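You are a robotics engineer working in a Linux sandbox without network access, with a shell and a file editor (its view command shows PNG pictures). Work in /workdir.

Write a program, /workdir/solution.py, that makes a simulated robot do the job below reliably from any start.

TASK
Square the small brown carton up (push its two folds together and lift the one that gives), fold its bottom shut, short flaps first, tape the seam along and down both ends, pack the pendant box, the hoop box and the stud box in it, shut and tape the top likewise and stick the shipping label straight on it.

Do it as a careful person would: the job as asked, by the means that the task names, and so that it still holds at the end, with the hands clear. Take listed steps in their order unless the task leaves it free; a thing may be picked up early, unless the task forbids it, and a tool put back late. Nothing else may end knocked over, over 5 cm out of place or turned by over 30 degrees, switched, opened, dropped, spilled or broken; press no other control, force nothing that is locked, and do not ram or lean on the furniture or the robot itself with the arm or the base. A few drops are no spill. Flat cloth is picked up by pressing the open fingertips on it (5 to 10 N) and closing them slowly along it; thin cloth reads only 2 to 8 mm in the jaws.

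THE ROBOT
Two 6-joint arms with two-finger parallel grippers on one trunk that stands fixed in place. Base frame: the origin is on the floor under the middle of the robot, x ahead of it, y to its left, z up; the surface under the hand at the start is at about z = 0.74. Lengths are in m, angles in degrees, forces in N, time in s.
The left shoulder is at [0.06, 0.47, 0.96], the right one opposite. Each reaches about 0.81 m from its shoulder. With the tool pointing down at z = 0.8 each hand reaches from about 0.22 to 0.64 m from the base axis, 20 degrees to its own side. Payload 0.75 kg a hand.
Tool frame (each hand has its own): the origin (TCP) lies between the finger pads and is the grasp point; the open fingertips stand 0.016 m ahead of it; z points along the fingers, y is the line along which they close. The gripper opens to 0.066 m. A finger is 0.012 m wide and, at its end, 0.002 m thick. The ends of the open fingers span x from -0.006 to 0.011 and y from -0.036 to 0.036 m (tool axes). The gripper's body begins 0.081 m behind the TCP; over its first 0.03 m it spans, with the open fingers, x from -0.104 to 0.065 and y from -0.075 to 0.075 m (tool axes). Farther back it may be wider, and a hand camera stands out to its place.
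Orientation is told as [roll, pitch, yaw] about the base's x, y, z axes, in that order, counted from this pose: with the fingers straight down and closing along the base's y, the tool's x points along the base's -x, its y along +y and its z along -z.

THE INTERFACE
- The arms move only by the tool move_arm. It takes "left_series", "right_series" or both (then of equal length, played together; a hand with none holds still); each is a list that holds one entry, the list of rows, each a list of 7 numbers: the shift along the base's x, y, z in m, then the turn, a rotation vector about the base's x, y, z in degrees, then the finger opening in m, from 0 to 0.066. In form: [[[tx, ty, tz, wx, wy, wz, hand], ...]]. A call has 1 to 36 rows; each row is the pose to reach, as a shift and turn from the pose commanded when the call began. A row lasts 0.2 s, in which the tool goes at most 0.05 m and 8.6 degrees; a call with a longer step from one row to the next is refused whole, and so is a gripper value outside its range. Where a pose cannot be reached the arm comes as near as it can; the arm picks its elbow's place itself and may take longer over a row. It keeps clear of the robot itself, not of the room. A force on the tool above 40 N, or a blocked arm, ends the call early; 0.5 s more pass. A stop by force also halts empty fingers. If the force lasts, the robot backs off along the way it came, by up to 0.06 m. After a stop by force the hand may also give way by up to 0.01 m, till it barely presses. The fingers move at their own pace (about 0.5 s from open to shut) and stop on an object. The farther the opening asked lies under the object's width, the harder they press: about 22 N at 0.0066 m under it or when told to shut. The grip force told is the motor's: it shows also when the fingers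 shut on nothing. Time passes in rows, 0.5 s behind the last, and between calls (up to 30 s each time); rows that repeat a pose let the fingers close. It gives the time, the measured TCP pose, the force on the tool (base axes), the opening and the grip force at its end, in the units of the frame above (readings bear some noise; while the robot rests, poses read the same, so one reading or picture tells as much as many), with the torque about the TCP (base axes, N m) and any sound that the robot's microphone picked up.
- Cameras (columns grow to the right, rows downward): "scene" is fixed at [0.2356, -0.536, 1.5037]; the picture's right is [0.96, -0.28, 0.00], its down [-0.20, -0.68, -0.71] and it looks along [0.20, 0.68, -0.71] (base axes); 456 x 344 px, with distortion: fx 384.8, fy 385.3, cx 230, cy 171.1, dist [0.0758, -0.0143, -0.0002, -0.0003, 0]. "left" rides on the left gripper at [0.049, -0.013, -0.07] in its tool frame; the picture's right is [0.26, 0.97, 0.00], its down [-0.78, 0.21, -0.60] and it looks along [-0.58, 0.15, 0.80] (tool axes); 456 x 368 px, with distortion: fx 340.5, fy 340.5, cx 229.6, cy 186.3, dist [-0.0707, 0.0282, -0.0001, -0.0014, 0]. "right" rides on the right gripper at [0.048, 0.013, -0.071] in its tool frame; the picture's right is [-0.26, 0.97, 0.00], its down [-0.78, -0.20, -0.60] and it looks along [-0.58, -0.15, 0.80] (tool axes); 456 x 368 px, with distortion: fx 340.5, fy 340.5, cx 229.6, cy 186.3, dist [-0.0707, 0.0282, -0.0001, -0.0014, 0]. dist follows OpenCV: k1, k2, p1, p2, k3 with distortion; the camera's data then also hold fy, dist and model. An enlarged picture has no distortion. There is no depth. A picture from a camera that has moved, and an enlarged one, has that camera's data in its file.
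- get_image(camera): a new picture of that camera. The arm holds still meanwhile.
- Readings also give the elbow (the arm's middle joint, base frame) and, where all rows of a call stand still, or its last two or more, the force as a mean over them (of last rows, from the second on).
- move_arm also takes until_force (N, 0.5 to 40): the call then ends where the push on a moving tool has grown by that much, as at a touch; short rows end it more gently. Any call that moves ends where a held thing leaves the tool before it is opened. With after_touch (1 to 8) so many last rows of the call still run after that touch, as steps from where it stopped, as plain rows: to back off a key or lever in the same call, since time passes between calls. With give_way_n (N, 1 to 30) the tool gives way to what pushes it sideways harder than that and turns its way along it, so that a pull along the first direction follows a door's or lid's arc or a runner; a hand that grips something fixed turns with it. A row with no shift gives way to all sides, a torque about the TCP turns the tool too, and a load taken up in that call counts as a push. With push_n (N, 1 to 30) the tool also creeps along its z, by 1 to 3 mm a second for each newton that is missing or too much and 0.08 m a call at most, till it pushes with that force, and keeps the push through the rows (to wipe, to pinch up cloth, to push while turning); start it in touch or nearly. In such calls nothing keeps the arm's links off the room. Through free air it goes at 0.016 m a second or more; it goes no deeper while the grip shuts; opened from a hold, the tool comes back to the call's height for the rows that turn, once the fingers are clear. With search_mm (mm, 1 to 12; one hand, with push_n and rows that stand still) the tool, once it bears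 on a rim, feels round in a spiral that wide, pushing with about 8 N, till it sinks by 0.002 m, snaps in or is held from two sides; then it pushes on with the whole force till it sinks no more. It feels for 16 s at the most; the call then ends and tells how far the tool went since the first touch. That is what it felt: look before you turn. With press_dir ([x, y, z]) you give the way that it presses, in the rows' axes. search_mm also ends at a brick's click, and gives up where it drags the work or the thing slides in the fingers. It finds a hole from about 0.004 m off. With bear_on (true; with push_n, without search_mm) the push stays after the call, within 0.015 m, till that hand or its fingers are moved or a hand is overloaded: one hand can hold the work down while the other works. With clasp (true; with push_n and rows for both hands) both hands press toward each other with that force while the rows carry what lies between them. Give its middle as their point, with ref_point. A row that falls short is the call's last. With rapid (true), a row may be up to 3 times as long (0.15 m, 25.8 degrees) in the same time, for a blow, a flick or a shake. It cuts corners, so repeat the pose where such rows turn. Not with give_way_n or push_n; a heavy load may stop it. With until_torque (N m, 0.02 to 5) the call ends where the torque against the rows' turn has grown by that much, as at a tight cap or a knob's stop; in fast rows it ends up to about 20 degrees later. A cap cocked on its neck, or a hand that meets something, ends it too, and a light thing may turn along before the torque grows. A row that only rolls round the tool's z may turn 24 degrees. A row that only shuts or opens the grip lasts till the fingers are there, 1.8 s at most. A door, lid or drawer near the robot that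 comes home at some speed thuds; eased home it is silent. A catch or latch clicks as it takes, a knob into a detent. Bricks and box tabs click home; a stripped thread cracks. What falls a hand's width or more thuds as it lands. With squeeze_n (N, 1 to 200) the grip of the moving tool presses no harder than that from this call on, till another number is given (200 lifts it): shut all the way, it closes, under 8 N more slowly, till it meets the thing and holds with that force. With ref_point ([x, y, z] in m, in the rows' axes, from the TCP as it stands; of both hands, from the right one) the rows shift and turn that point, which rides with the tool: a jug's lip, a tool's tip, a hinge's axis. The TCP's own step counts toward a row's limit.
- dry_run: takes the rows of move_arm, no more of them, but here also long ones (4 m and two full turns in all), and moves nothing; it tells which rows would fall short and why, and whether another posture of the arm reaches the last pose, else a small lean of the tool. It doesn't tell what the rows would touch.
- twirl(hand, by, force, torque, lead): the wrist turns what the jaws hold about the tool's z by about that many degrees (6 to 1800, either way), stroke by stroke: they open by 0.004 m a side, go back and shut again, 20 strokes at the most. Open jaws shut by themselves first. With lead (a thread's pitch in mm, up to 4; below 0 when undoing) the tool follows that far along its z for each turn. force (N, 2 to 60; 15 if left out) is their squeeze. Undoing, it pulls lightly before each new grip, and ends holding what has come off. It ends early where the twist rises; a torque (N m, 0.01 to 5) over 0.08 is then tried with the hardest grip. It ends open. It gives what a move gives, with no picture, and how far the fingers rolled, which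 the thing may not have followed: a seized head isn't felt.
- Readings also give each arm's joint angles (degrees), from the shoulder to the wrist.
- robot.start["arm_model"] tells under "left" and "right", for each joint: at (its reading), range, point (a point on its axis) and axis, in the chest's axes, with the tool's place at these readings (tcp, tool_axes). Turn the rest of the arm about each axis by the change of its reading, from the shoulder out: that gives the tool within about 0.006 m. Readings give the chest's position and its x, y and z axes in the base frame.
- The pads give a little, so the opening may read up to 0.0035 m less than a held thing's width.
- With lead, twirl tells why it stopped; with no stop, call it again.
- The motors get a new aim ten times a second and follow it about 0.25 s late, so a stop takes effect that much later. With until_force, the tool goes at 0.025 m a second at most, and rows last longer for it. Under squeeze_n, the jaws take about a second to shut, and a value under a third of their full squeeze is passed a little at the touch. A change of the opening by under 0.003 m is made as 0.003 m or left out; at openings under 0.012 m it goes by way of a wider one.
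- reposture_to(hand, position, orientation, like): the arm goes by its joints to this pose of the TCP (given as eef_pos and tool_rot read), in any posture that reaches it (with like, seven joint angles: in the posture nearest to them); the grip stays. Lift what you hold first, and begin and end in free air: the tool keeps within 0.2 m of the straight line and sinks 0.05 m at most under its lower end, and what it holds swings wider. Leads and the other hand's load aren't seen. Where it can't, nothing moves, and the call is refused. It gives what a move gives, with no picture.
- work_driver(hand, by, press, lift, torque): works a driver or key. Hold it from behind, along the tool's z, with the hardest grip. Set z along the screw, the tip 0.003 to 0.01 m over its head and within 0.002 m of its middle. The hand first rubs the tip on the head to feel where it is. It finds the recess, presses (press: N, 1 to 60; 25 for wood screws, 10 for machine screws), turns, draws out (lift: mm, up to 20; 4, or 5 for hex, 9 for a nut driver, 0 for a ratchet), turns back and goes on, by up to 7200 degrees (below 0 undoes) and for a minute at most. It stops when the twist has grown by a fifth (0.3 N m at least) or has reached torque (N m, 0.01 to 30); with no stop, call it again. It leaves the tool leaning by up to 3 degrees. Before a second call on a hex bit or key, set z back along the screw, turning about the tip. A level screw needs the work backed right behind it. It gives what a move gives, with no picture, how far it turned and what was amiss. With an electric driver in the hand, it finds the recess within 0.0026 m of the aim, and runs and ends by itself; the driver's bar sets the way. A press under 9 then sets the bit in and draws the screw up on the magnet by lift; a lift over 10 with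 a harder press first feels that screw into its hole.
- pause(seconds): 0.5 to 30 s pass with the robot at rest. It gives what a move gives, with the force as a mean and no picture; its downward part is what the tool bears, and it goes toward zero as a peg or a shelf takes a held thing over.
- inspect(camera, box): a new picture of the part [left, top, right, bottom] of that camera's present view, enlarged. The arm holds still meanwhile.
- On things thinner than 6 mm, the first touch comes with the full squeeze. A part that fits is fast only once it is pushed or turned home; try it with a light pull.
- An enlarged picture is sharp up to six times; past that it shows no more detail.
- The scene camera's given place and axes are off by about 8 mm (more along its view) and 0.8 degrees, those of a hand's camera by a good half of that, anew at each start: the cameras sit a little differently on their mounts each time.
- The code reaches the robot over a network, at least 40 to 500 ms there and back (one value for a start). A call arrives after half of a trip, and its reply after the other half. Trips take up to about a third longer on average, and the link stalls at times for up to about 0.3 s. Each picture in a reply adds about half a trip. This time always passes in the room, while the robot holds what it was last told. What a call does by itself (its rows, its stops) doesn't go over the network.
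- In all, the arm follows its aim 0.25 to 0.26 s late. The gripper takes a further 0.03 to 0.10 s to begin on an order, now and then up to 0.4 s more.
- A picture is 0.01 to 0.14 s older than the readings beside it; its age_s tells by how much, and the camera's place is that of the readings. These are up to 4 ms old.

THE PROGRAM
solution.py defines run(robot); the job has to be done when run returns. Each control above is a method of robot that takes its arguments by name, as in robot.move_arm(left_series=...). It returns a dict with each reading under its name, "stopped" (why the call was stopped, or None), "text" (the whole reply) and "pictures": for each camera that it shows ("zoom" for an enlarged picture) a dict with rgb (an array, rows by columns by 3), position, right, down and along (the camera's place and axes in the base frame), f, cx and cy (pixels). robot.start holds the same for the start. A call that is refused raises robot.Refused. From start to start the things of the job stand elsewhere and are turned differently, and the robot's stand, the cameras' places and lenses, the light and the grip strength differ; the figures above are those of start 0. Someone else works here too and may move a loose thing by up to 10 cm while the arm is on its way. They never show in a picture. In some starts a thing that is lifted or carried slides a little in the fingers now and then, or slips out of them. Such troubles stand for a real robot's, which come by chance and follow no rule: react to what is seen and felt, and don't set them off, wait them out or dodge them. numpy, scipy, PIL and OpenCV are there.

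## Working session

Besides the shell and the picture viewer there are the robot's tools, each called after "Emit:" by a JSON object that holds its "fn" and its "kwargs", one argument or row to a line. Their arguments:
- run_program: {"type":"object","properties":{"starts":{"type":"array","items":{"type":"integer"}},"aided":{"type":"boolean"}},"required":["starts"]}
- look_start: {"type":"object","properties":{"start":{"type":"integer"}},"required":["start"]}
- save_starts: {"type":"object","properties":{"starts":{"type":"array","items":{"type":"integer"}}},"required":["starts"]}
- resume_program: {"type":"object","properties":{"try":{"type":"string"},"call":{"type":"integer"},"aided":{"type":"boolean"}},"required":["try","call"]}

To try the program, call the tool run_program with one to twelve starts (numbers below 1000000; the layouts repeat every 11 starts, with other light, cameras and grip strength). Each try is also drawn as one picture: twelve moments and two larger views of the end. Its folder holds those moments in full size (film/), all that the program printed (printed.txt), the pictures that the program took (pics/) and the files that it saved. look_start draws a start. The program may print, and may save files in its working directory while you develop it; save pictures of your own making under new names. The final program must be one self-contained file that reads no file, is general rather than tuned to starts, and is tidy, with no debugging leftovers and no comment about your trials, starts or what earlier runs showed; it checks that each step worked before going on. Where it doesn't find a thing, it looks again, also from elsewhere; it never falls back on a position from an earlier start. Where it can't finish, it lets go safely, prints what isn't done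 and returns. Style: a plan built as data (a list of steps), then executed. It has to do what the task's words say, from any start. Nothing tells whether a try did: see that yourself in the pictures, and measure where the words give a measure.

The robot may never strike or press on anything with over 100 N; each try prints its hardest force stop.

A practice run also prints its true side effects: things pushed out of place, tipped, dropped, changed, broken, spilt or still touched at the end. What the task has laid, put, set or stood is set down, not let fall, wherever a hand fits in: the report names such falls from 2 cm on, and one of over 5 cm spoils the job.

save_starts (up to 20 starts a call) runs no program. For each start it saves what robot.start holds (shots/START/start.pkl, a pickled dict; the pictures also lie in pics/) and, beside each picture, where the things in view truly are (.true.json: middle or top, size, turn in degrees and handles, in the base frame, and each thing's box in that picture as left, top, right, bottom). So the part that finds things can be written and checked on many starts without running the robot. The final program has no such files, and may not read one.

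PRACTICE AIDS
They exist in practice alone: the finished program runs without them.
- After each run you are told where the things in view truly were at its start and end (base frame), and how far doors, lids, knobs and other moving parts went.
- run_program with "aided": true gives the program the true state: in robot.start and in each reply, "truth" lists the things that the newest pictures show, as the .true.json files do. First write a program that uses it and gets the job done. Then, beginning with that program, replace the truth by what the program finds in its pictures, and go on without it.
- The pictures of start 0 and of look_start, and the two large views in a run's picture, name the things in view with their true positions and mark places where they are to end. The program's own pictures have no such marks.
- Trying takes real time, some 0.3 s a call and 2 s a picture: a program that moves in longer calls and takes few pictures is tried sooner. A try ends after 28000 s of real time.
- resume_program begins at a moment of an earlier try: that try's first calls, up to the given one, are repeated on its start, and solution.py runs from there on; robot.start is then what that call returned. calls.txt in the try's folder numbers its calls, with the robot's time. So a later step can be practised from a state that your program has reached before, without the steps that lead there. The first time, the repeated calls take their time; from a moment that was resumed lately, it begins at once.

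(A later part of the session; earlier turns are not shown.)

```bash
cd /workdir; cat src/b_sight.py src/c_fit.py
```

```text
# ---------------------------------------------------------------- cameras

# Standard errors: the scene camera's place and turn, then for each arm its joints and its camera's place and turn.
ERRORS = np.r_[[0.006] * 3, [0.6] * 3, np.tile([.5, .5, .5, 2.5, 2.5, 2.5, .003, .003, .003, .4, .4, .4], 2)]
LID = TABLE + 0.034                             # the boxes' printed lids give the level
WOOD = (0, 0.25, 0.38)                          # lightness, redness and yellowness of the table and the card
LENS = np.array([0.0485, -0.013, -0.0705])      # the left camera in its tool's axes; the right one mirrors it
LENS_AXES = frame([-0.58, 0.15, 0.8], np.array([0.26, 0.97, 0]))


class View:
    """A picture freed of distortion, and the place from which it was taken."""

    def __init__(self, picture, hand=None):
        self.hand, self.q = hand, hand and hand.q_read
        self.focal = np.array([picture['f'], picture.get('fy', picture['f'])])
        self.middle = np.array([picture['cx'], picture['cy']])
        self.told = np.array(picture['position']), frame(picture['along'], np.array(picture['right']))
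        self.rgb = np.ascontiguousarray(picture['rgb'])
        self.size = self.rgb.shape[1::-1]
        if 'dist' in picture:
            matrix = np.r_[np.c_[np.diag(self.focal), self.middle], [UP]]
            maps = cv2.initUndistortRectifyMap(matrix, np.array(picture['dist']), None, matrix, self.size, cv2.CV_32F)
            self.rgb = cv2.remap(self.rgb, *maps, cv2.INTER_CUBIC, borderMode=cv2.BORDER_REPLICATE)

    def place(self, errors):
        """Sets the true place and axes, given the errors of the cameras and joints."""
        eye, axes = self.told
        if self.hand is None:
            self.eye, self.axes = eye + errors[:3], turn(errors[3:6]) @ axes
        else:
            own = errors[6:18] if self.hand.sign > 0 else errors[18:]
            (p, told), (true_p, true) = self.hand.fk(self.q), self.hand.fk(self.q + own[:6])
            self.eye = true_p + true @ (told.T @ (eye - p) + own[6:9])
            self.axes = true @ turn(own[9:]) @ told.T @ axes
        return self

    def project(self, points):
        local = (points - self.eye) @ self.axes
        return local[..., :2] / np.maximum(local[..., 2:], 0.01) * self.focal + self.middle

    def shows(self, pixels, border=3):
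        return np.all((pixels > border) & (pixels < np.subtract(self.size, border + 1)), -1)

    def local_rays(self, pixels):
        flat = (np.asarray(pixels, float) - self.middle) / self.focal
        return unit(np.concatenate([flat, np.ones_like(flat[..., :1])], -1))

    def on_level(self, pixels, z):
        """Where the rays through pixels meet a level plane."""
        rays = self.local_rays(pixels) @ self.axes.T
        return self.eye + rays * ((z - self.eye[2]) / np.minimum(rays[..., 2:], -0.02))

    def pixel_size(self, points):
        return norm(points - self.eye) / self.focal[0]

    def tones(self):
        """Lightness, redness and yellowness, as logarithms so that the light's strength drops out."""
        r, g, b = np.log(cv2.GaussianBlur(self.rgb.astype(np.float32), (0, 0), 0.9) + 10).transpose(2, 0, 1)
        return np.dstack([(r + g + b) / 3, r - g, g - b])

    def slopes(self):
        """The change of the tones along columns and rows, in units of a plain edge."""
        slopes = np.stack([cv2.Sobel(self.tones * np.float32([1, 2, 1.3]), cv2.CV_32F, 1 - k, k) / 8 for k in (0, 1)], 2)
        return slopes / max(0.018, 2.5 * np.median(np.sqrt((slopes ** 2).sum((2, 3)))))

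    def hues(self):
        """The tones set so that the wood has its known hue, which frees them of the camera's colour cast."""
        tones = self.tones[::3, ::3].reshape(-1, 3)
        wooden = (abs(tones[:, 1] - WOOD[1]) < 0.2) & (abs(tones[:, 2] - WOOD[2]) < 0.26) & (tones[:, 0] > 3.9)
        hues = self.tones - (np.median(tones[wooden], 0) - WOOD if wooden.sum() > 200 else (4.7, 0, 0))
        hues[..., 1:] /= np.maximum(norm(hues[..., 1:]) / 0.5, 1)[..., None]
        return hues

    def arms(self):
        """Where the picture is grey and not bright over some width, as the robot is."""
        dull = (norm(self.hues[..., 1:]) < 0.24) & (self.hues[..., 0] < 0.1)
        return cv2.dilate(cv2.morphologyEx(dull.astype(np.uint8), cv2.MORPH_OPEN, np.ones((7, 7))), np.ones((7, 7))) > 0

    def at(self, image, pixels):
        column, row = np.clip(np.rint(pixels), 0, np.subtract(self.size, 1)).astype(int).T
        return image[row.T, column.T]


def features(view):
    """Rays to distinct spots of a picture, and their descriptions."""
    grey = cv2.cvtColor(view.rgb, cv2.COLOR_RGB2GRAY)
    bright = cv2.erode(cv2.blur(grey, (9, 9)), np.ones((7, 7))) > 0.45 * np.percentile(grey, 70)
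    spots, looks = cv2.SIFT_create(900, contrastThreshold=0.015, enable_precise_upscale=True).detectAndCompute(
        grey, bright.astype(np.uint8))
    if looks is None:
        return np.zeros((0, 3)), np.zeros((0, 128))
    return view.local_rays([spot.pt for spot in spots]), np.sqrt(looks / looks.sum(1, keepdims=True))


def matches(a, b, seen_a, seen_b):
    """The pairs of spots that two views share."""
    if min(len(seen_a[0]), len(seen_b[0])) < 10:
        return np.zeros((0, 2), int)
    likeness = seen_a[1] @ seen_b[1].T
    second, first = np.sqrt(2.001 - 2 * np.partition(likeness, -2, 1)[:, -2:].T)
    j = likeness.argmax(1)
    i = np.flatnonzero((first < 0.82 * second) & (likeness.argmax(0)[j] == np.arange(len(j))))
    rays_a, rays_b = seen_a[0][i], seen_b[0][j[i]]
    across = np.cross(rays_a @ a.axes.T, rays_b @ b.axes.T)
    near = abs(across @ (b.eye - a.eye)) < 0.06 * norm(across)
    if near.sum() >= 10:
        flat = [rays[near, :2] / rays[near, 2:] for rays in (rays_a, rays_b)]
        agree = cv2.findEssentialMat(*flat, np.eye(3), cv2.RANSAC, 0.99, 0.002, 300)[1]
        if agree is not None and agree.sum() >= 9:
            return np.c_[i, j[i]][near][agree.ravel() > 0]
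    return np.zeros((0, 2), int)


def sightings(views):
    """For all spots seen three times or more: the view, the spot's number and the ray."""
    seen = [features(view) for view in views]
    first = np.cumsum([0] + [len(rays) for rays, _ in seen])
    links = np.vstack([matches(views[i], views[j], seen[i], seen[j]) + first[[i, j]]
                       for i, j in itertools.combinations(range(len(views)), 2) if views[i].hand or views[j].hand])
    spot = connected_components(coo_matrix((np.ones(len(links)), links.T), shape=(first[-1],) * 2), False)[1]
    view = np.repeat(np.arange(len(views)), np.diff(first))
    _, pair, count = np.unique(spot * 1000 + view, return_inverse=True, return_counts=True)
    keep = count[pair] == 1
    keep &= np.bincount(spot, keep)[spot] >= 3
    return view[keep], np.unique(spot[keep], return_inverse=True)[1], np.vstack([rays for rays, _ in seen])[keep]


def adjust(views, errors):
    """Finds the errors with which the rays of all views meet. Also gives the spots and the well matched sightings."""
    view, spot, ray = sightings(views)
    gather = coo_matrix((np.ones(len(spot)), (spot, np.arange(len(spot))))).tocsr()

    def misses(guess, weight):
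        for v in views:
            v.place(guess)
        eye, axes = np.array([v.eye for v in views])[view], np.array([v.axes for v in views])[view]
        along = np.einsum('nij,nj->ni', axes, ray)
        across = (np.eye(3) - along[:, :, None] * along[:, None]) * weight[:, None, None]
        points = np.linalg.solve((gather @ across.reshape(-1, 9)).reshape(-1, 3, 3) + 1e-9 * np.eye(3),
                                 (gather @ np.einsum('nij,nj->ni', across, eye))[..., None])[..., 0]
        local = np.einsum('nji,nj->ni', axes, points[spot] - eye)
        return 340 * (local[:, :2] / np.maximum(local[:, 2:], 0.03) - ray[:, :2] / ray[:, 2:]), points

    def residuals(guess):
        miss, points = misses(guess, weight)
        return np.r_[(miss * np.sqrt(weight)[:, None]).ravel() / scale, (points[lids, 2] - LID) / 0.002]

    weight, lids = np.ones(len(spot)), []
    for round_ in range(18):
        miss, points = misses(errors, weight)
        scale = max(0.7, 1.2 * np.median(norm(miss)))
        weight = (1 + (norm(miss) / scale) ** 2) ** (-1 if round_ < 5 else -2) + 1e-6
        near = (abs(points[:, 2] - LID) < 0.01) & (gather @ (norm(miss) < 1.5) >= 4)
        if round_ >= 10 and near.sum() > 20:
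            lids = near & (abs(points[:, 2] - np.median(points[near, 2])) < 0.002)
        now = residuals(errors)
        slope = np.array([(residuals(errors + step / 1000) - now) * 1000 for step in np.diag(ERRORS)])
        errors = errors - ERRORS * np.linalg.solve(slope @ slope.T + np.eye(len(errors)), slope @ now + errors / ERRORS)
    miss, points = misses(errors, weight)
    good = norm(miss) < 1.5
    return errors, points[np.bincount(spot, good) >= 3], np.bincount(view[good], minlength=len(views))


class Eyes:
    """Takes pictures and knows the errors of the cameras and joints."""

    def __init__(self, bot):
        self.bot, self.errors = bot, np.zeros(len(ERRORS))
        self.whole = self.look()

    def look(self, hand=None):
        camera = hand.side if hand else 'scene'
        return View(self.bot.call('get_image', camera=camera)['pictures'][camera], hand).place(self.errors)

    def zoom(self, point, radius):
        """An enlarged scene picture of what lies round a point, or None if that is out of its sight."""
        middle = self.whole.project(point)
        half = radius * self.whole.focal[0] / norm(point - self.whole.eye) * np.array([1.15, 0.87])
        if not self.whole.shows(middle, -0.3 * half[1]):
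            return None
        middle = np.clip(middle, half, self.whole.size - half)
        box = [int(edge) for edge in (*np.maximum(middle - half, 0), *(middle + half))]
        return View(self.bot.call('inspect', camera='scene', box=box)['pictures']['zoom']).place(self.errors)

    def calibrate(self, views):
        self.errors, points, counts = adjust(views, self.errors)
        self.whole.place(self.errors)
        for hand, offset in zip(self.bot.hands, (self.errors[6:12], self.errors[18:24])):
            hand.q, hand.offset = hand.q + offset - hand.offset, offset
            hand.p, hand.R = hand.fk(hand.q)
        return points, counts


# ---------------------------------------------------------------- fitting shapes to pictures
# A solid is a convex prism: its lower and its upper ring of corners. A shape gives solids for a vector of values.

def prism(outline, low, high):
    return np.array([np.c_[outline, np.full(len(outline), z)] for z in (low, high)])


def slab(x, y, z):
    return prism([(x[0], y[0]), (x[1], y[0]), (x[1], y[1]), (x[0], y[1])], *z)


def drum(centre, radius, z):
    return prism([centre + radius * toward(a)[:2] for a in range(0, 360, 15)], *z)


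def placed(solids, origin, axes):
    return [origin + solid @ axes.T for solid in solids]


def corners_of(solids):
    return np.vstack([solid.reshape(-1, 3) for solid in solids])


def faces(solid):
    """The outward normals of the sides and the two ends, and their offsets."""
    low, high = solid
    cap = np.cross(low[1] - low[0], low[2] - low[1])
    normals = unit(np.vstack([np.cross(np.roll(low, -1, 0) - low, high - low), cap, cap]))
    points = np.vstack([low, low[0], high[0]])
    normals *= np.sign(((points - solid.mean((0, 1))) * normals).sum(1))[:, None]
    return normals, (points * normals).sum(1)


def hidden(solids, eye, points):
    covered = np.zeros(len(points), bool)
    for solid in solids:
        normals, offsets = faces(solid)
        rate = (points - eye) @ normals.T + 1e-12
        meet = (offsets - 0.0002 - normals @ eye) / rate
        covered |= np.where(rate < 0, meet, 0).max(1) < np.where(rate > 0, meet, 1).min(1).clip(max=1)
    return covered


class Edges:
    """Points along the edges of solids that can be seen from a place."""

    def __init__(self, solids, eye, spacing, only=None):
        pairs, first = [], 0
        for number, solid in enumerate(solids):
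            ring = np.arange(solid.shape[1])
            normals, offsets = faces(solid)
            facing = (normals @ eye > offsets)[:-2]
            upright = ring if len(ring) == 4 else ring[facing != np.roll(facing, 1)]
            rims = np.c_[ring, np.roll(ring, -1)]
            if only is None or number in only:
                pairs += list(first + np.vstack([rims, rims + len(ring), np.c_[upright, upright + len(ring)]]))
            first += 2 * len(ring)
        corners = corners_of(solids)
        counts = [int(norm(corners[a] - corners[b]) / spacing + 0.75) for a, b in pairs]
        self.ends = np.repeat(pairs, counts, 0).T
        self.share = np.concatenate([(np.arange(n) + 0.5) / max(n, 1) for n in counts])[:, None]
        self.keep(~hidden(solids, eye, self.points(corners)))

    def keep(self, chosen):
        self.ends, self.share = self.ends[:, chosen], self.share[chosen]

    def points(self, corners):
        return corners[self.ends[0]] * (1 - self.share) + corners[self.ends[1]] * self.share

    def across(self, view, corners):
        """The directions across the edges in a picture."""
        pixels = view.project(corners)
        return unit((pixels[self.ends[1]] - pixels[self.ends[0]] + 1e-9) @ [[0, 1], [-1, 0]])


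def contrast(slopes, across):
    """How much of an edge there is across a direction."""
    x, y = across[..., :1], across[..., 1:]
    return norm(slopes[..., 0, :] * x + slopes[..., 1, :] * y) - norm(slopes[..., 1, :] * x - slopes[..., 0, :] * y)


def trace(view, solids, reach, masked, only=None, spacing=0.007):
    """Seeks the picture's edges beside those of the solids. Gives the edge points, their pixels, the directions
    across, how far off (in m) the picture's edges lie, and how plain they are."""
    corners, edges = corners_of(solids), Edges(solids, view.eye, spacing, only)
    pixels = view.project(edges.points(corners))
    edges.keep(view.shows(pixels) & ~(masked & view.at(view.arms, pixels)))
    points, across = edges.points(corners), edges.across(view, corners)
    pixels, size = view.project(points), view.pixel_size(points)
    if not len(points):
        return edges, pixels, across, size, size
    steps = np.linspace(-1, 1, 21)
    offsets = np.maximum(reach / size, 1.5)[:, None] * steps
    probes = (pixels[:, None] + offsets[..., None] * across[:, None]).astype(np.float32)
    slopes = np.stack([cv2.remap(view.slopes[:, :, k], probes, None, cv2.INTER_LINEAR) for k in (0, 1)], 2)
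    strength = contrast(slopes, across[:, None]) * ~(masked & view.at(view.arms, probes))
    peak = (strength >= np.roll(strength, 1, 1)) & (strength > np.roll(strength, -1, 1)) & (abs(steps) < 1)
    plain = np.tanh(strength.clip(0)) * peak
    best = np.arange(len(points)), (plain * (1 - 0.6 * steps ** 2)).argmax(1)
    return edges, pixels, across, offsets[best] * size, plain[best]


def fit(views, shape, values, spread, masked=True, reaches=(0.008, 0.006, 0.004, 0.003, 0.002, 0.002)):
    """Draws the shape's edges onto those of the pictures. The values keep within about their spread of the first."""
    first = values = np.array(values, float)
    free = np.diag(spread)[np.flatnonzero(spread)]
    for reach in reaches:
        solids, moved = shape(values), np.array([corners_of(shape(values + step / 100)) for step in free])
        matrix, pull = np.eye(len(free)), free @ (first - values) / (free ** 2).sum(1)
        for view in views:
            edges, pixels, across, off, plain = trace(view, solids, reach, masked)
            size = view.pixel_size(edges.points(corners_of(solids)))
            slope = np.array([((view.project(edges.points(c)) - pixels) * across).sum(1) * size * 100 for c in moved])
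            weight = plain ** 2 / (1 + (2.5 * off / reach) ** 2) / 0.003 ** 2
            matrix, pull = matrix + slope * weight @ slope.T, pull + slope * weight @ off
        values = values + np.linalg.solve(matrix, pull) @ free
    return values


def agreement(views, solids, masked=True, only=None, reach=0.0015):
    """The share of the solids' visible edges that the pictures show."""
    plain = np.concatenate([trace(view, solids, reach, masked, only)[4] for view in views])
    return plain.sum() / (len(plain) + 5)


def sweep(views, shape, values, reach, turns, step, masked=True, count=3):
    """Tries a shape, whose first values are x, y and yaw, all over a patch of the table. Gives the best places."""
    line = np.arange(-reach, reach + 1e-6, step)
    shifts = np.array([(x, y, 0) for x in line for y in line], np.float32)
    scores = np.zeros((len(turns), len(shifts)))
    for view in views:
        width = 2 * int(0.6 * step / view.pixel_size(at_height(values, TABLE)) + 0.5) + 1
        maps = np.array([cv2.dilate(np.tanh(contrast(view.slopes, toward(a)[:2]).clip(0) / 1.5) * ~(masked & view.arms),
                                    np.ones((width, width))) for a in range(0, 180, 15)])
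        maps = maps - 0.8 * np.array([cv2.blur(m, (5 * width, 5 * width)) for m in maps])
        maps[:, [0, -1]] = maps[:, :, [0, -1]] = 0
        for k, angle in enumerate(turns):
            solids = shape(np.r_[values[:2], values[2] + angle, values[3:]])
            corners, edges = corners_of(solids), Edges(solids, view.eye, 2.5 * step)
            kind = np.rint(heading(edges.across(view, corners).T) / 15).astype(int) % 12
            pixels = view.project(edges.points(corners) + shifts[:, None])
            column, row = np.clip(np.rint(pixels), 0, np.subtract(view.size, 1)).astype(int).transpose(2, 0, 1)
            scores[k] += maps[kind, row, column].sum(1) / np.sqrt(len(kind))
    found = []
    for _ in range(count):
        k, j = np.unravel_index(scores.argmax(), scores.shape)
        found.append(np.r_[values[:2] + shifts[j, :2], values[2] + turns[k], values[3:]])
        scores[np.ix_(abs(wrap(np.subtract(turns, turns[k]))) < 7, norm(shifts - shifts[j]) < 2.5 * step)] = -np.inf
    return found


def best_fit(views, shape, guesses, spread, masked=True):
    """The best of the fits from several guesses, and its agreement."""
    fits = [fit(views, shape, guess, spread, masked) for guess in guesses]
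    return max(((values, agreement(views, shape(values), masked)) for values in fits), key=lambda pair: pair[1])
```

```bash
cd /workdir; cat src/d_things.py src/e_job.py
```

```text
# ---------------------------------------------------------------- the things of the job

HALF_LONG, HALF_WIDE, CARD = 0.1, 0.075, 0.004      # the carton's inside, and its card
LONG_RIM, SHORT_RIM, FLAP = 0.0457, 0.0418, 0.076   # the hinges' distance from the middle, and the flaps' length
BOX = np.array([0.09, 0.055, 0.034])
LABEL, LABEL_LEVEL = np.array([0.09, 0.06]), TABLE + 0.075
BOX_HUES = {'pendant box': (-0.17, 0.3, -0.4), 'hoop box': (-0.1, -0.49, 0), 'stud box': (0.52, 0.13, 0.21)}
WHITE, RED = (0.6, 0.06, 0.06), (-0.3, 0.49, 0.07)
CELL = 0.005
GRID = np.stack(np.meshgrid(np.arange(0.14, 0.8, CELL), np.arange(-0.75, 0.75, CELL), [0], indexing='ij'), -1)[:, :, 0]

# The tape gun's axes start at its hub: x from the handle to the nose, z up as it lies on the table.
ROLLER, HANDLE, GUN_LEVEL = np.array([0.1075, -0.06, 0]), np.array([-0.0835, -0.027, 0]), TABLE + 0.029
GUN = [slab((-0.187, -0.0585), (-0.038, -0.016), (-0.015, 0.015)), drum(np.zeros(2), 0.054, (-0.024, 0.024)),
       drum(np.zeros(2), 0.038, (0.024, 0.026)), drum(ROLLER[:2], 0.0125, (-0.024, 0.026))]


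def carton_solids(corner, folds, legs):
    """The walls, with those flaps that are not folded yet, and the upper flaps. x runs along the carton and z through it.
    Walls and folds go left, right, near, far."""
    long, wide = HALF_LONG * X, HALF_WIDE * toward(corner)
    walls, flaps = [], []
    for k, (middle, along) in enumerate(((-long, wide), (long, wide), (-wide, long), (wide, long))):
        out = np.cross(unit(along), UP)
        out *= np.sign(out @ middle)
        half, middle, across, rim = norm(along), middle + CARD / 2 * out, (-CARD / 2, CARD / 2), (SHORT_RIM, LONG_RIM)[k // 2]
        height = -rim - FLAP * legs, rim + FLAP * (folds is None)
        walls += placed([slab((-half, half), across, height)], middle, np.c_[unit(along), out, UP])
        if folds is not None:
            flaps += placed([slab((0.002 - half, half - 0.002), across, (0, FLAP))], middle + rim * UP,
                            np.c_[unit(along), arc(folds[k], out, 1), arc(90 + folds[k], out, 1)])
    return walls + flaps


def likeness(views, points, hue, masked=False):
    """How much the pictures show a hue at each of the points, from 0 to 1."""
    total, seen, leeway = 0, 0, (0.45 if hue[0] > 0 else 0.9, 0.2, 0.2)
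    for view in views:
        pixels = view.project(points)
        valid = view.shows(pixels) & ~(masked & view.at(view.arms, pixels))
        total, seen = total + valid * np.exp(-norm((view.at(view.hues, pixels) - hue) / leeway) ** 2), seen + valid
    return total / (seen + 0.3)


def peaks(image, count):
    """The places on the table at which a map stands out from what lies round them."""
    image = cv2.blur(image, (11, 11)) - 1.5 * cv2.blur(image, (35, 35))
    for _ in range(count):
        place = GRID[np.unravel_index(image.argmax(), image.shape)]
        image[norm(GRID - place) < 0.05] = -1
        yield place


class Thing:
    """Something to be found in pictures. Its values begin with x, y and yaw."""
    level, hue, patch = TABLE, None, None   # the height, hue and half size of a plain part round its origin
    radius, masked, enough, sure = 0.09, True, 0.4, 0.6
    spread, turns = [0.01, 0.01, 5], np.arange(0, 180, 6.0)

    def __init__(self, name):
        self.name, self.values = name, np.zeros(len(self.spread))

    @property
    def centre(self):
        return at_height(self.values, self.level)

    @property
    def axes(self):
        return spin(self.values[2])

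    def facing(self, views, point):
        """The views that show a point best."""
        views = [view for view in views if view.shows(view.project(point), 15)]
        return sorted(views, key=lambda view: norm(view.project(point) - np.divide(view.size, 2)))[:6]

    def score(self, views, values):
        score = agreement(views, self.shape(values), self.masked)
        if self.hue is not None:
            spots = np.array(list(itertools.product(*np.outer(self.patch, np.linspace(-1, 1, 7)), [0])))
            points = at_height(values, self.level) + spots @ spin(values[2]).T
            score *= min(1, 3.5 * likeness(views, points, self.hue, self.masked).mean())
        return score

    def best(self, views, values, reach, turns, step, count=2):
        views = self.facing(views, at_height(values, self.level))
        fits = [fit(views, self.shape, guess, self.spread, self.masked)
                for guess in sweep(views, self.shape, values, reach, turns, step, self.masked, count if views else 0)]
        return max([(self.score(views, found), found) for found in fits], key=lambda pair: pair[0], default=(0, values))

    def anywhere(self, views):
        places = peaks(likeness(views, GRID + self.level * UP, self.hue), 4)
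        return [self.best(views, place, 0.024, self.turns, 0.004) for place in places]

    def update(self, views, near=True, far=True):
        """Seeks it near where it was, then farther off. Tells whether it was found."""
        results = [self.best(views, self.values, 0.021, np.arange(-9, 10, 3.0), 0.003) if near else (0, self.values)]
        if views and far and results[0][0] < self.sure:
            results += self.anywhere(views)
        self.quality, values = max(results, key=lambda pair: pair[0])
        if self.quality >= self.enough:
            self.values = values
        return self.quality >= self.enough


class Box(Thing):
    level, patch = LID, (0.038, 0.021)

    def __init__(self, name):
        super().__init__(name)
        self.hue = BOX_HUES[name]

    def shape(self, values):
        return placed([slab(*np.outer(BOX, [-0.5, 0.5]))], at_height(values, LID - BOX[2] / 2), spin(values[2]))


class Label(Thing):
    """The label on its feeder; its yaw points from the free end inward."""
    level, hue, patch, radius, masked, turns = LABEL_LEVEL, WHITE, (0.04, 0.026), 0.11, False, np.arange(-60, 61, 5.0)

    @property
    def tip(self):
        return self.centre - LABEL[0] / 2 * self.axes[:, 0]

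    def shape(self, values):
        solids = [slab(*np.outer(LABEL, [-0.5, 0.5]), (-0.0005, 0)),
                  slab((-0.021, 0.097), (-0.06, 0.06), (TABLE - LABEL_LEVEL, -0.001))]
        return placed(solids, at_height(values, LABEL_LEVEL), spin(values[2]))


class Gun(Thing):
    level, hue, patch, radius, turns = GUN_LEVEL + 0.026, RED, (0.024, 0.024), 0.17, np.arange(-180, 180, 5.0)

    def shape(self, values):
        return placed(GUN, at_height(values, GUN_LEVEL), spin(values[2]))


class Blank(Thing):
    """The carton on its side: x, y and yaw of the wall on the table, and the angle at which the next one rises."""
    radius, enough, sure, spread = 0.23, 0.42, 0.6, [0.01, 0.01, 5, 3]

    @property
    def hinge(self):
        """The middle of the right edge of the wall on the table."""
        return self.centre + HALF_LONG * self.axes[:, 0] + CARD / 2 * UP

    def shape(self, values):
        axes = np.c_[toward(values[2]), UP, toward(values[2] - 90)]
        middle = at_height(values, TABLE + CARD) + axes @ (HALF_WIDE * toward(values[3]))
        return placed(carton_solids(values[3], None, True), middle, axes)

    def anywhere(self, views):
        if self.values[3] > 10:
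            return [self.best(views, np.r_[self.values[:3], rise], 0.12, np.arange(-12, 13, 4.0), 0.006, 1)
                    for rise in range(4, 95, 8)]

        def outline(values):
            return placed([slab((-0.177, 0.177), (-0.12, 0.12), (0, 2 * CARD))], at_height(values, TABLE), spin(values[2]))

        patch, results = np.array([0.42, 0.15, TABLE]), []
        for x, y, yaw in sweep(self.facing(views, patch), outline, patch * [1, 1, 0], 0.24, np.arange(0, 180, 3.0), 0.008):
            for way in (yaw, yaw - 180):
                guess = np.r_[[x, y] - HALF_WIDE * toward(way)[:2], way, 2]
                results.append(self.best(views, guess, 0.009, np.arange(-3, 4, 1.5), 0.003, 1))
        return results


class Carton(Thing):
    """The carton on end: x, y and yaw, the angle of its corners, and how far the four upper flaps are folded."""
    radius, enough, sure, spread = 0.17, 0.28, 0.42, [0.01, 0.01, 5, 4, 6, 6, 6, 6]
    legs = True     # the lower flaps are still open, and it stands on them

    @property
    def middle(self):
        return at_height(self.values, TABLE + LONG_RIM + (FLAP if self.legs else CARD / 2))

    @property
    def level(self):
        return self.middle[2] + SHORT_RIM

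    @property
    def folds(self):
        return self.values[4:]

    def shape(self, values):
        return placed(carton_solids(values[3], values[4:], self.legs), at_height(values, self.middle[2]), spin(values[2]))

    def anywhere(self, views):
        return [self.best(views, self.values, 0.12, np.arange(-36, 37, 4.0), 0.006, 3)]


def table_edge(wood):
    """How far ahead of the robot the table begins, given a map of where wood shows."""
    profile = np.percentile(wood[:45, 40:200], 70, axis=1)
    return GRID[np.flatnonzero(profile < 0.5 * np.median(profile[-8:])).max(initial=0), 0, 0]


def bare_up_to(wood, near, right, left):
    """How far ahead a strip of the table is bare."""
    x, y = GRID[:, 0, 0], GRID[0, :, 1]
    taken = (cv2.medianBlur(wood.astype(np.float32), 5)[:, (y > right) & (y < left)] < 0.25).sum(1) > 3
    return x[taken & (x > near)].min(initial=x[-1])


# ---------------------------------------------------------------- looking and reaching

PARK = np.array([0.0, -40, 135, 0, 75, 0])
# Postures from which the hand cameras see the table from many sides.
LOOKS = np.array([[82, -10, 138, -85, 57, -25], [28, 17, 82, 7, 76, -80], [25, 4, 96, 9, 57, -117],
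                  [6, 17, 97, -108, -88, -146], [6, -2, 140, 101, 69, 16], [87, 28, 80, 110, -64, 41],
                  [86, 43, 61, 108, -93, 87], [85, -9, 139, 89, -64, 149], [51, 46, 37, 8, 86, 122],
                  [59, 36, 58, -3, 81, 78]], float)
SIGHT = unit([-0.43, 0, 0.89])      # the way in which a hand camera looks past the fingers


class Bench:
    """Knows where the things are, and gets the hands to them."""

    def __init__(self, robot):
        self.bot = Bot(robot)
        self.left, self.right = self.hands = self.bot.hands
        self.eyes = Eyes(self.bot)
        self.boxes = {name: Box(name) for name in BOX_HUES}
        self.label, self.gun, self.blank, self.carton = Label('label'), Gun('tape gun'), Blank('carton'), Carton('carton')

    def park(self, *hands):
        for hand in hands or self.hands:
            if abs(hand.q - PARK).max() > 3:
                self.bot.move_joints(hand, PARK)

    def survey(self):
        """Looks at the table from many sides, which tells the errors of joints and cameras, and finds all things."""
        blocks = self.bot.blocks
        blocks.update(things=Block((0.6, 0), (0.9, 1.4), TABLE + 0.11), back=Block((0.85, 0), (0.56, 1.4), 1.1))
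        for hand in self.hands:
            self.bot.hop(hand, hand.q - [0, 2, 0, 0, 0, 0])
        self.park()
        views = [self.eyes.zoom(np.array([x, y, LID]), 0.17) for x, y in ((.42, -.1), (.42, .15), (.42, .4), (.62, .2))]
        views = [view for view in views if view]
        for hand in self.hands:
            for q in LOOKS:
                self.bot.move_joints(hand, q)
                views.append(self.eyes.look(hand))
            self.park(hand)
        self.eyes.calibrate(views)
        for thing in (*self.boxes.values(), self.label, self.gun, self.blank):
            if not thing.update(views, near=False):
                raise Failed(f'the {thing.name} is not to be seen')
            self.note(thing)
        self.gun_home = self.gun.values
        wood = likeness(views, GRID + TABLE * UP, WOOD, True)
        self.edge = table_edge(wood)
        del blocks['things'], blocks['back']
        blocks['leaflet'] = Block((bare_up_to(wood, 0.5, 0.25, 0.38) + 0.25, 0.45), (0.4, 0.7), 1.1)
        blocks['display'] = Block((bare_up_to(wood, 0.4, -0.65, -0.3) + 0.2, -0.65), (0.4, 0.6), 1.1)
        blocks['wall'] = Block((0.5, self.gun.values[1] + 0.35), (1, 0.4), 1.6)

    def note(self, thing):
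        """Has the arms keep clear of a thing."""
        along, yaw = thing.axes[:, 0], thing.values[2]
        if isinstance(thing, Box):
            block = Block(thing.centre, BOX[:2], LID, yaw)
        elif thing is self.label:
            block = Block(thing.centre + 0.026 * along, (0.142, 0.12), LABEL_LEVEL, yaw)
        elif thing is self.gun:
            block = Block(thing.centre - 0.034 * along, (0.31, 0.13), thing.level, yaw)
        elif thing is self.blank:
            run, rise = 2 * HALF_WIDE * toward(thing.values[3])[:2]
            block = Block(thing.centre + run / 2 * along, (0.21 + abs(run), 0.24), TABLE + 2 * CARD + rise, yaw)
        else:
            block = Block(thing.centre, (0.208, 0.158), thing.level + 0.008 + FLAP * cos(thing.folds.min()), yaw)
        self.bot.blocks[thing.name] = block

    def glance(self, thing):
        """Pictures of a thing from all cameras that face it."""
        views = [self.eyes.zoom(thing.centre, thing.radius)]
        for hand in self.hands:
            ray = (thing.centre - hand.pos) @ hand.rot - LENS * [1, hand.sign, 1]
            if 0.1 < norm(ray) < 0.6 and unit(ray) @ (LENS_AXES[:, 2] * [1, hand.sign, 1]) > cos(28):
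                views.append(self.eyes.look(hand))
        return [view for view in views if view]

    def peer(self, hand, point, aside=0):
        """Holds a hand's camera over a place, if it can."""
        course = heading(point - hand.shoulder)
        for lean, distance, swing in itertools.product((0, 15, -15, 30), (0.28, 0.22), (aside, aside / 2, -20, 20)):
            axes = tilt(course + swing, lean)
            pose = point - axes @ (distance * SIGHT + LENS), axes, OPEN
            q = self.bot.posture_for(hand, [pose], margin=0.03)
            if q is not None and self.bot.apart(hand, q) > 0.1:
                self.bot.travel(hand, [pose])
                return True
        return False

    def find(self, thing, free=None):
        """Looks where a thing is now. The free hands may move for a better view."""
        free, found = self.hands if free is None else free, thing.update(self.glance(thing))
        for aside in (0, 40, -40) if free else ():
            if found:
                break
            self.park(*free)
            views = [self.eyes.zoom(thing.centre, thing.radius + 0.1)]
            for hand in free:
                if self.peer(hand, thing.centre, aside):
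                    views.append(self.eyes.look(hand))
                    self.park(hand)
            found = thing.update([view for view in views if view])
        if not found:
            raise Failed(f'the {thing.name} is not to be seen')
        self.note(thing)

    def choose(self, route, options, ignore=()):
        """The first option, a hand and what else a route takes, with which that hand can go the route."""
        return next((option for option in options if self.bot.posture_for(option[0], route(*option), ignore) is not None), None)

    def approach(self, thing, route, options, ignore=(), free=None):
        """Brings a hand to the start of a route at a thing and makes sure that the thing is still there."""
        for _ in range(4):
            option = self.choose(route, options, (thing.name, *ignore))
            if option is None:
                break
            hand = option[0]
            self.bot.travel(hand, route(*option), (thing.name, *ignore))
            self.find(thing, free)
            poses = route(*option)
            if norm(poses[0][0] - hand.p) < 0.025 and norm(turn_of(poses[0][1] @ hand.R.T)) < 12:
                self.bot.fly(hand, poses[0])
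                return hand, poses
        raise Failed(f'no hand gets at the {thing.name}')

    def drag(self, thing, hands, spot, top, shift, swing=0):
        """Presses the spread fingertips on a spot of a thing and draws it along the table."""
        def route(hand, lean, roll, way):
            axes = tilt(thing.values[2] + way, lean, roll)
            tip = at_height(thing.centre + thing.axes @ spot, top + 0.003)
            return [by_tip(tip + 0.09 * UP + 0.03 * axes[:, 0], axes, OPEN), by_tip(tip, axes), by_tip(tip + shift, spin(swing) @ axes)]

        ways = (0, 180) if thing is self.blank else (90, -90)
        options = list(itertools.product(hands, (0, 15, 28), (0, 180), ways))
        hand, (_, start, end) = self.approach(thing, route, options, ['table', *self.boxes])
        self.bot.fly(hand, (start[0] + 0.012 * UP,))
        self.bot.go(hand, start, step=0.006)
        self.bot.go(hand, start, start, start, (end[0] + 0.004 * unit(shift + 1e-9), end[1]), step=0.012, swing=3, push_n=7)
        self.bot.shift(hand, 0.05 * UP, step=0.02)
        self.bot.hop(hand, hand.q - [0, 4, 0, 0, 0, 0])
        thing.values = thing.values + np.r_[shift[:2] + ((np.eye(3) - spin(swing)) @ thing.axes @ spot)[:2], swing,
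                                            np.zeros(len(thing.values) - 3)]
        self.note(thing)
```

```bash
cd /workdir; cat src/f_boxes.py src/g_erect.py src/h_close.py src/y_plan.py
```

```text
# ---------------------------------------------------------------- the boxes

BOX_GRIP = LID - 0.002      # the TCP's height on a box


class Boxes(Bench):
    def holds_box(self, hand):
        return BOX[1] - 0.008 < hand.width < BOX[1] + 0.005

    def take_box(self, hand, pose):
        self.bot.fly(hand, (pose[0] + 0.028 * UP,), step=0.02)
        self.bot.settle({hand: hand.p})
        self.bot.go(hand, pose, step=0.008)
        self.bot.grip(hand, 0)

    def move_box(self, box, goal, via):
        """Carries a box low over the table and sets it down lengthwise to the robot's side."""
        def route(hand, way, lean, roll, end):
            axes = tilt(box.values[2] + way, lean, roll)
            grip, low = at_height(box.centre, BOX_GRIP), BOX_GRIP + 0.019
            return [(grip + 0.08 * UP + 0.04 * axes[:, 0], axes, OPEN), (grip, axes), (at_height(grip, low), axes),
                    (at_height(via, low), tilt(end, lean, roll)), (at_height(goal, low),), (at_height(goal, BOX_GRIP),)]

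        def options(hand):
            return [(hand, way, lean, roll, end) for lean in (0, 15, 28) for roll in (0, 180) for way in (0, 180)
                    for end in (90, -90)]

        ignore = (*self.boxes, 'label', 'carton')
        for _ in range(6):
            if norm(box.centre - at_height(goal, LID)) < 0.02 and abs(wrap(box.values[2] - 90, 180)) < 15:
                return
            beside = box.centre + np.outer([-0.055, 0.055], box.axes[:, 1])
            if self.bot.blocks['label'].distance(beside) < 0.005:
                self.drag(box, (self.right, self.left), np.zeros(3), LID, -0.06 * self.label.axes[:, 0])
                continue
            hand, stop = self.right, goal
            if self.choose(route, options(hand), ignore) is None:
                self.park(self.right)
                hand, stop, kept = self.left, np.array([self.edge + 0.12, 0]), (goal, via)
                goal = via = stop
            _, poses = self.approach(box, route, options(hand), ignore)
            self.take_box(hand, poses[1])
            if self.holds_box(hand):
                height = hand.pos[2]
                self.bot.fly(hand, *poses[2:5], step=0.025)
            if self.holds_box(hand):
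                self.bot.go(hand, (at_height(hand.p, height + 0.001),), step=0.005)
                box.values = np.r_[stop, 90]
            self.bot.grip(hand, OPEN)
            self.bot.fly(hand, (hand.p + 0.08 * UP,))
            self.find(box)
            if hand is self.left:
                goal, via = kept
                self.park(hand)
        raise Failed(f'the {box.name} does not get out of the way')

    def clear_boxes(self):
        """Lines the boxes up at the right, to make room for the carton."""
        x = max(self.edge + 0.075, 0.29)
        via = np.array([x, -0.3])
        for y, box in zip((-0.6, -0.49, -0.38), sorted(self.boxes.values(), key=lambda box: norm(box.values[:2] - via))):
            self.move_box(box, np.array([x, y]), via)
        self.park()


# ---------------------------------------------------------------- squaring the carton up

class Erecting(Bench):
    def slide_blank(self):
        """Draws the flat carton to where both hands reach its folds."""
        blank = self.blank
        place = np.array([min(np.clip(self.edge + 0.115, 0.31, 0.35), self.label.tip[0] - 0.135), 0.02, TABLE])
        for _ in range(8):
            swing, spot, goal = wrap(-90 - blank.values[2]), 0.02 * X, place
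            if abs(swing) > 15:
                spot, goal = HALF_WIDE * X, np.array([0.365, 0.21, TABLE])
            shift = goal - blank.centre - blank.axes @ spot
            if abs(swing) < 5 and abs(shift[0]) < 0.012 and abs(shift[1]) < 0.02:
                return
            self.drag(blank, [self.left], spot, TABLE + 0.01, shift, swing)
            self.peer(self.left, blank.centre + 0.05 * blank.axes[:, 0])
            self.find(blank)
        raise Failed('the flat carton does not slide into place')

    def touch_table(self, hand, tip, axes):
        poses = [by_tip(at_height(tip, TABLE + z), axes, 0) for z in (0.08, 0.03, 0.014)]
        self.bot.travel(hand, poses, ['table', 'carton'])
        self.bot.fly(hand, poses[1])
        self.bot.go(hand, poses[2], step=0.008)
        if not self.bot.touch(hand, -UP, 0.036):
            raise Failed(f'the {hand.side} hand does not feel the table')

    def feel(self, hand, direction, height):
        """Steps along at one height till the hand is held back."""
        for _ in range(14):
            self.bot.shift(hand, 0.005 * direction + 0.7 * (height - hand.pos[2]) * UP)
            if -hand.lag @ direction > 0.005:
                return
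        raise Failed('the folds of the carton are not where they were seen')

    def lift_fold(self):
        """Pushes the folds together and lifts the right one, which gives."""
        bot, left, right, blank = self.bot, self.left, self.right, self.blank
        yaw, u = blank.values[2], blank.axes[:, 0]
        self.touch_table(left, blank.centre - 0.12 * u, tilt(yaw, 19, 180))
        self.touch_table(right, blank.centre + 0.27 * u, tilt(yaw + 180, 15))
        height = right.pos[2] + 0.005
        bot.go(right, (at_height(right.p, height),))
        self.feel(right, -u, height)
        hinge = right.pos + TIP * right.R[:, 2] - 0.015 * u - arc(2, u, 2 * HALF_WIDE)

        def at(rise):
            ease = np.clip((rise - 35) / 30, 0, 1) * (0.009 * u - 0.003 * UP)
            return by_tip(hinge + arc(rise, u, 2 * HALF_WIDE) + ease, tilt(yaw + 180, 15 + rise / 4))

        bot.go(right, *map(at, (10, 20, 30, 40, 50, 60, 70, 77)), step=0.01)
        bot.go(right, *map(at, range(70, 29, -10)), step=0.02)
        bot.fly(right, (right.p + 0.07 * u + 0.02 * UP,))
        blank.values = np.r_[blank.values[:2] - 0.015 * u[:2], yaw, 30]
        self.find(blank, ())

    def overbend(self):
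        """Takes the raised fold between the spread fingers and bends it well past square, since it springs back."""
        bot, left, right, blank = self.bot, self.left, self.right, self.blank
        yaw, u = blank.values[2], blank.axes[:, 0]

        def at(rise, up=0.0, lean=20.0):
            axes = tilt(yaw + 180, lean, 90)
            front = axes[:, 1] * -np.sign(axes[:, 1] @ u)
            return by_tip(hinge + arc(rise, u, 2 * HALF_WIDE) + up * UP - OPEN / 2 * front, axes, OPEN)

        hinge = blank.hinge - 0.03 * u + 0.006 * UP
        start = at(18)
        bot.fly(right, (start[0] + 0.03 * u + 0.07 * UP, *start[1:]), (start[0] + 0.04 * UP,))
        bot.go(right, start, step=0.012)
        self.feel(right, -u, start[0][2])
        hinge = hinge + right.p - start[0]
        bot.go(right, *[at(rise, 0.002) for rise in range(26, 51, 8)], step=0.01)
        heel = left.p + left.R @ [-0.006, 0, TIP]
        bot.go(left, *[by_tip(heel + 0.006 * axes[:, 0], axes) for axes in (tilt(yaw, lean, 180) for lean in (25, 31, 37))], swing=3)
        bot.go(right, at(60, 0.001), at(70, 0, 18), at(80, -0.001, 15), at(87, -0.003, 12), at(90, -0.006, 12), step=0.01)
        bot.shift(left, 0.012 * UP - 0.02 * u, step=0.01)
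        bot.fly(left, (left.p - 0.1 * u + 0.04 * UP,), (left.p - 0.15 * u + 0.15 * UP,))
        bot.go(right, *[at(rise, np.interp(rise, [100, 120], [-0.007, 0]), np.interp(rise, [90, 110, 143], [12, 10, 22]))
                        for rise in (100, 110, 120, 130, 137, 143)], step=0.01)
        bot.go(right, *[at(rise, 0.004, 16) for rise in range(132, 91, -10)], step=0.01)
        bot.fly(right, (right.p + 0.04 * u + 0.06 * UP,), (right.p + 0.2 * u + 0.08 * UP,))
        blank.values = np.r_[blank.values[:3], 86]
        self.note(blank)
        self.find(blank)

    def clasp(self, thing, route, offset=0.0):
        """Clasps the carton by its ends between the spread fingertips of both hands, and carries it.
        The route gives its middle, its axes (along, bottom to top, across) and the hands' lean toward its top."""
        def pose(hand, middle, axes, lean, gap, up=0.0):
            tip = middle + axes @ [-hand.sign * gap, 0, offset] + up * UP
            return by_tip(tip, axes @ frame([hand.sign * cos(lean), sin(lean), 0], -Y), OPEN)

        def both(stops, gap, **options):
            self.bot.play({hand: [pose(hand, *stop, gap) for stop in stops] for hand in self.hands}, **options)

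        wall = HALF_LONG + CARD
        for _ in range(4):
            stops = route()
            for hand in self.hands:
                self.bot.travel(hand, [pose(hand, *stops[0], wall + 0.06, 0.04), *[pose(hand, *stop, wall) for stop in stops]],
                                [thing.name, 'label', 'tape gun'], 0.002)
            self.find(thing)
            if all(norm(pose(hand, *route()[0], wall + 0.06, 0.04)[0] - hand.p) < 0.02 for hand in self.hands):
                break
        first, *stops = route()
        both([first], wall + 0.04, free=True)
        both([first], wall + 0.022, free=True, step=0.01)
        both([first], wall - 0.011, free=True, step=0.008)
        tips = [hand.pos + TIP * hand.rot[:, 2] for hand in self.hands]
        gap = (tips[1] - tips[0]) @ first[1][:, 0] / 2
        for hand in self.hands:
            hand.p = pose(hand, *first, gap)[0]
        both(stops[:-1], gap, step=0.015, swing=5)
        both(stops[-1:], gap, step=0.004)
        both(stops[-1:], gap + 0.022, step=0.006, free=True)
        self.bot.play({hand: [pose(hand, *stops[-1], wall + 0.03), pose(hand, *stops[-1], wall + 0.06, 0.04)]
                       for hand in self.hands}, free=True, step=0.015)

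    def work_place(self):
        """Where both hands reach all flaps and the gun can pass: x, y and yaw."""
        return np.array([max(0.4, self.edge + 0.125), 0.14, -104])

    def stand_up(self):
        """Stands the open carton on its top flaps, with its bottom up."""
        blank, carton, (x, y, yaw) = self.blank, self.carton, self.work_place()

        def route():
            middle = blank.centre + CARD * UP + arc(blank.values[3], blank.axes[:, 0], HALF_WIDE)
            stops = [(middle, blank.axes, 15), (middle + 0.018 * UP, blank.axes, 15)]
            for angle in range(0, 91, 10):
                height = TABLE + 0.018 + (LONG_RIM + FLAP) * sin(angle) + (HALF_WIDE + CARD) * cos(angle)
                place = np.interp(angle, [0, 90], [max(middle[0], 0.335), x]), y, height
                stops.append((np.array(place), spin(np.interp(angle, [0, 90], [-90, yaw])) @ turn(-angle * X), 15))
            return stops + [(stops[-1][0] - 0.018 * UP, *stops[-1][1:])]

        self.clasp(blank, route, 0.022)
        carton.values = np.r_[x, y, yaw, 90, 0, 0, 0, 0]
        self.find(carton)


# ---------------------------------------------------------------- folding the flaps

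# A level finger bears on a short flap's edge and takes it in: inward and up from the hinge, and the hand's lean.
SHORT_FOLD = [(-0.02, 0.11, 88), (0.015, 0.1, 88), (0.015, 0.082, 88), (0.055, 0.069, 88), (0.072, 0.055, 88),
              (0.078, 0.038, 82), (0.07, 0.018, 74), (0.055, 0.002, 66), (0.05, -0.002, 60)]


def flank(point, course, lean, opening, back=0.0):
    """The pose that lays the fingers' lower side on a point, so far back from their tips."""
    axes = tilt(course, lean, 180)
    return by_tip(point + (0.006 + 0.123 * back) * axes[:, 0] + back * axes[:, 2], axes, opening)


class Folding(Bench):
    def on_carton(self, u, n, z):
        """A point given along, across and above the middle of the carton's rim."""
        return self.carton.centre + self.carton.axes @ [u, n, z]

    def watch(self, *folds):
        """Looks how the carton has shifted under the hands, which stay where they are."""
        self.carton.values = np.r_[self.carton.values[:4], folds]
        self.carton.update(self.glance(self.carton), far=False)
        self.note(self.carton)

    def at_short_flap(self, hand, inward, up, lean):
        course = self.carton.values[2] + 90 - 90 * hand.sign
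        return flank(self.on_carton(hand.sign * (inward - HALF_LONG - CARD / 2), 0, up), course, lean, 0.04)

    def fold_short_flaps(self):
        """Presses both short flaps down at once, so that their pushes cancel."""
        bot = self.bot
        for hand in self.hands:
            bot.travel(hand, [self.at_short_flap(hand, *stop) for stop in SHORT_FOLD], ['carton', 'label'])
        self.find(self.carton, ())
        paths = {hand: [self.at_short_flap(hand, *stop) for stop in SHORT_FOLD] for hand in self.hands}
        bot.play({hand: path[:2] for hand, path in paths.items()}, free=True, step=0.012)
        bot.play({hand: path[2:] for hand, path in paths.items()}, step=0.006, swing=3)
        bot.settle({hand: hand.p for hand in self.hands})

    def hold_short_flaps(self):
        """The left hand takes over both short flaps from above, which frees the right one."""
        bot, left, right = self.bot, self.left, self.right

        def holding(fold, up=0.0, across=0.048):
            n = self.carton.axes[:, 1]
            return by_tip(self.on_carton(0.067 * (sin(fold) - 1), across, 0.067 * cos(fold) + up + 0.002), frame(0.2 * n - UP, -n), OPEN)

        bot.go(left, self.at_short_flap(left, 0.045, 0.025, 66), self.at_short_flap(left, 0.03, 0.05, 70), step=0.012)
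        bot.fly(left, self.at_short_flap(left, 0, 0.11, 70))
        self.watch(45, 90, 0, 0)
        path = [holding(50, 0.06, 0.03), holding(50, 0.012), *map(holding, (50, 60, 75, 95))]
        bot.travel(left, path, ['carton'])
        bot.fly(left, path[1])
        bot.go(left, *path[2:], step=0.005)
        bot.go(right, self.at_short_flap(right, 0.04, 0.02, 66), self.at_short_flap(right, 0, 0.05, 70), step=0.012)
        bot.fly(right, self.at_short_flap(right, -0.05, 0.09, 75))
        self.watch(92, 92, 0, 0)

    def fold_long_flaps(self):
        """Folds the near long flap over the short ones, then the far one. Let go, they keep the short ones down."""
        bot, left, right, hinge = self.bot, self.left, self.right, HALF_WIDE + CARD / 2

        def near(fold, lean, up=0.0, back=0.0):
            edge = self.on_carton(0.05, FLAP * sin(fold) - hinge - back, CARD + FLAP * cos(fold) + up)
            return flank(edge, self.carton.values[2] + 120, lean, 0, 0.018)

        def far(fold, off=0.007, up=0.0):
            n, radius = self.carton.axes[:, 1], np.interp(fold, [0, 40], [0.06, 0.055])
            tip = self.on_carton(-0.045, hinge, CARD + up) + arc(90 - fold, -n, radius) + arc(180 - fold, -n, off)
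            return by_tip(tip, frame(0.55 * n - UP, -n), OPEN)

        path = [near(0, 88, 0.03, 0.04), near(0, 88, 0.02, 0.01), near(0, 88, 0.003, 0.01), near(22, 88, -0.004),
                near(42, 88, -0.005), near(58, 82, -0.003), near(75, 73), near(92, 64), near(92, 64)]
        bot.travel(right, path, ['carton'])
        bot.fly(right, path[1])
        bot.go(right, *path[2:5], step=0.008)
        if right.lag[2] > 0.016:
            raise Failed('the near long flap is stuck')
        bot.fly(left, (left.p + 0.105 * UP - 0.02 * self.carton.axes[:, 1],))
        bot.track(right, path[5:], step=0.008, swing=3)
        self.watch(92, 92, 88, 0)
        bot.fly(left, far(0, 0.04, 0.03))
        bot.fly(left, far(0, 0.04))
        bot.track(left, [far(0, 0.025), far(20, 0.012), far(40), far(60, 0.005), far(78, 0.003), far(93, 0.002)], 0.008, step=0.008)
        bot.go(left, far(70), far(50), far(35), far(35, 0.01, 0.05), step=0.015)
        bot.go(right, near(70, 73), near(50, 80), near(35, 85), near(35, 85, 0.02), step=0.015)
        bot.fly(right, near(35, 85, 0.04, 0.08))
        self.carton.values = np.r_[self.carton.values[:4], 88, 88, 50, 38]
        self.note(self.carton)
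        self.park()
        self.find(self.carton)


# ---------------------------------------------------------------- the plan

class Job(Boxes, Erecting, Folding):
    pass


PLAN = [
    ('find the things', 'survey'),
    ('set the boxes aside', 'clear_boxes'),
    ('slide the flat carton into reach', 'slide_blank'),
    ('lift the fold that gives', 'lift_fold'),
    ('square the carton up', 'overbend'),
    ('stand the carton bottom up', 'stand_up'),
    ('fold the short flaps', 'fold_short_flaps'),
    ('fold the short flaps', 'hold_short_flaps'),
    ('fold the long flaps', 'fold_long_flaps'),
]
```

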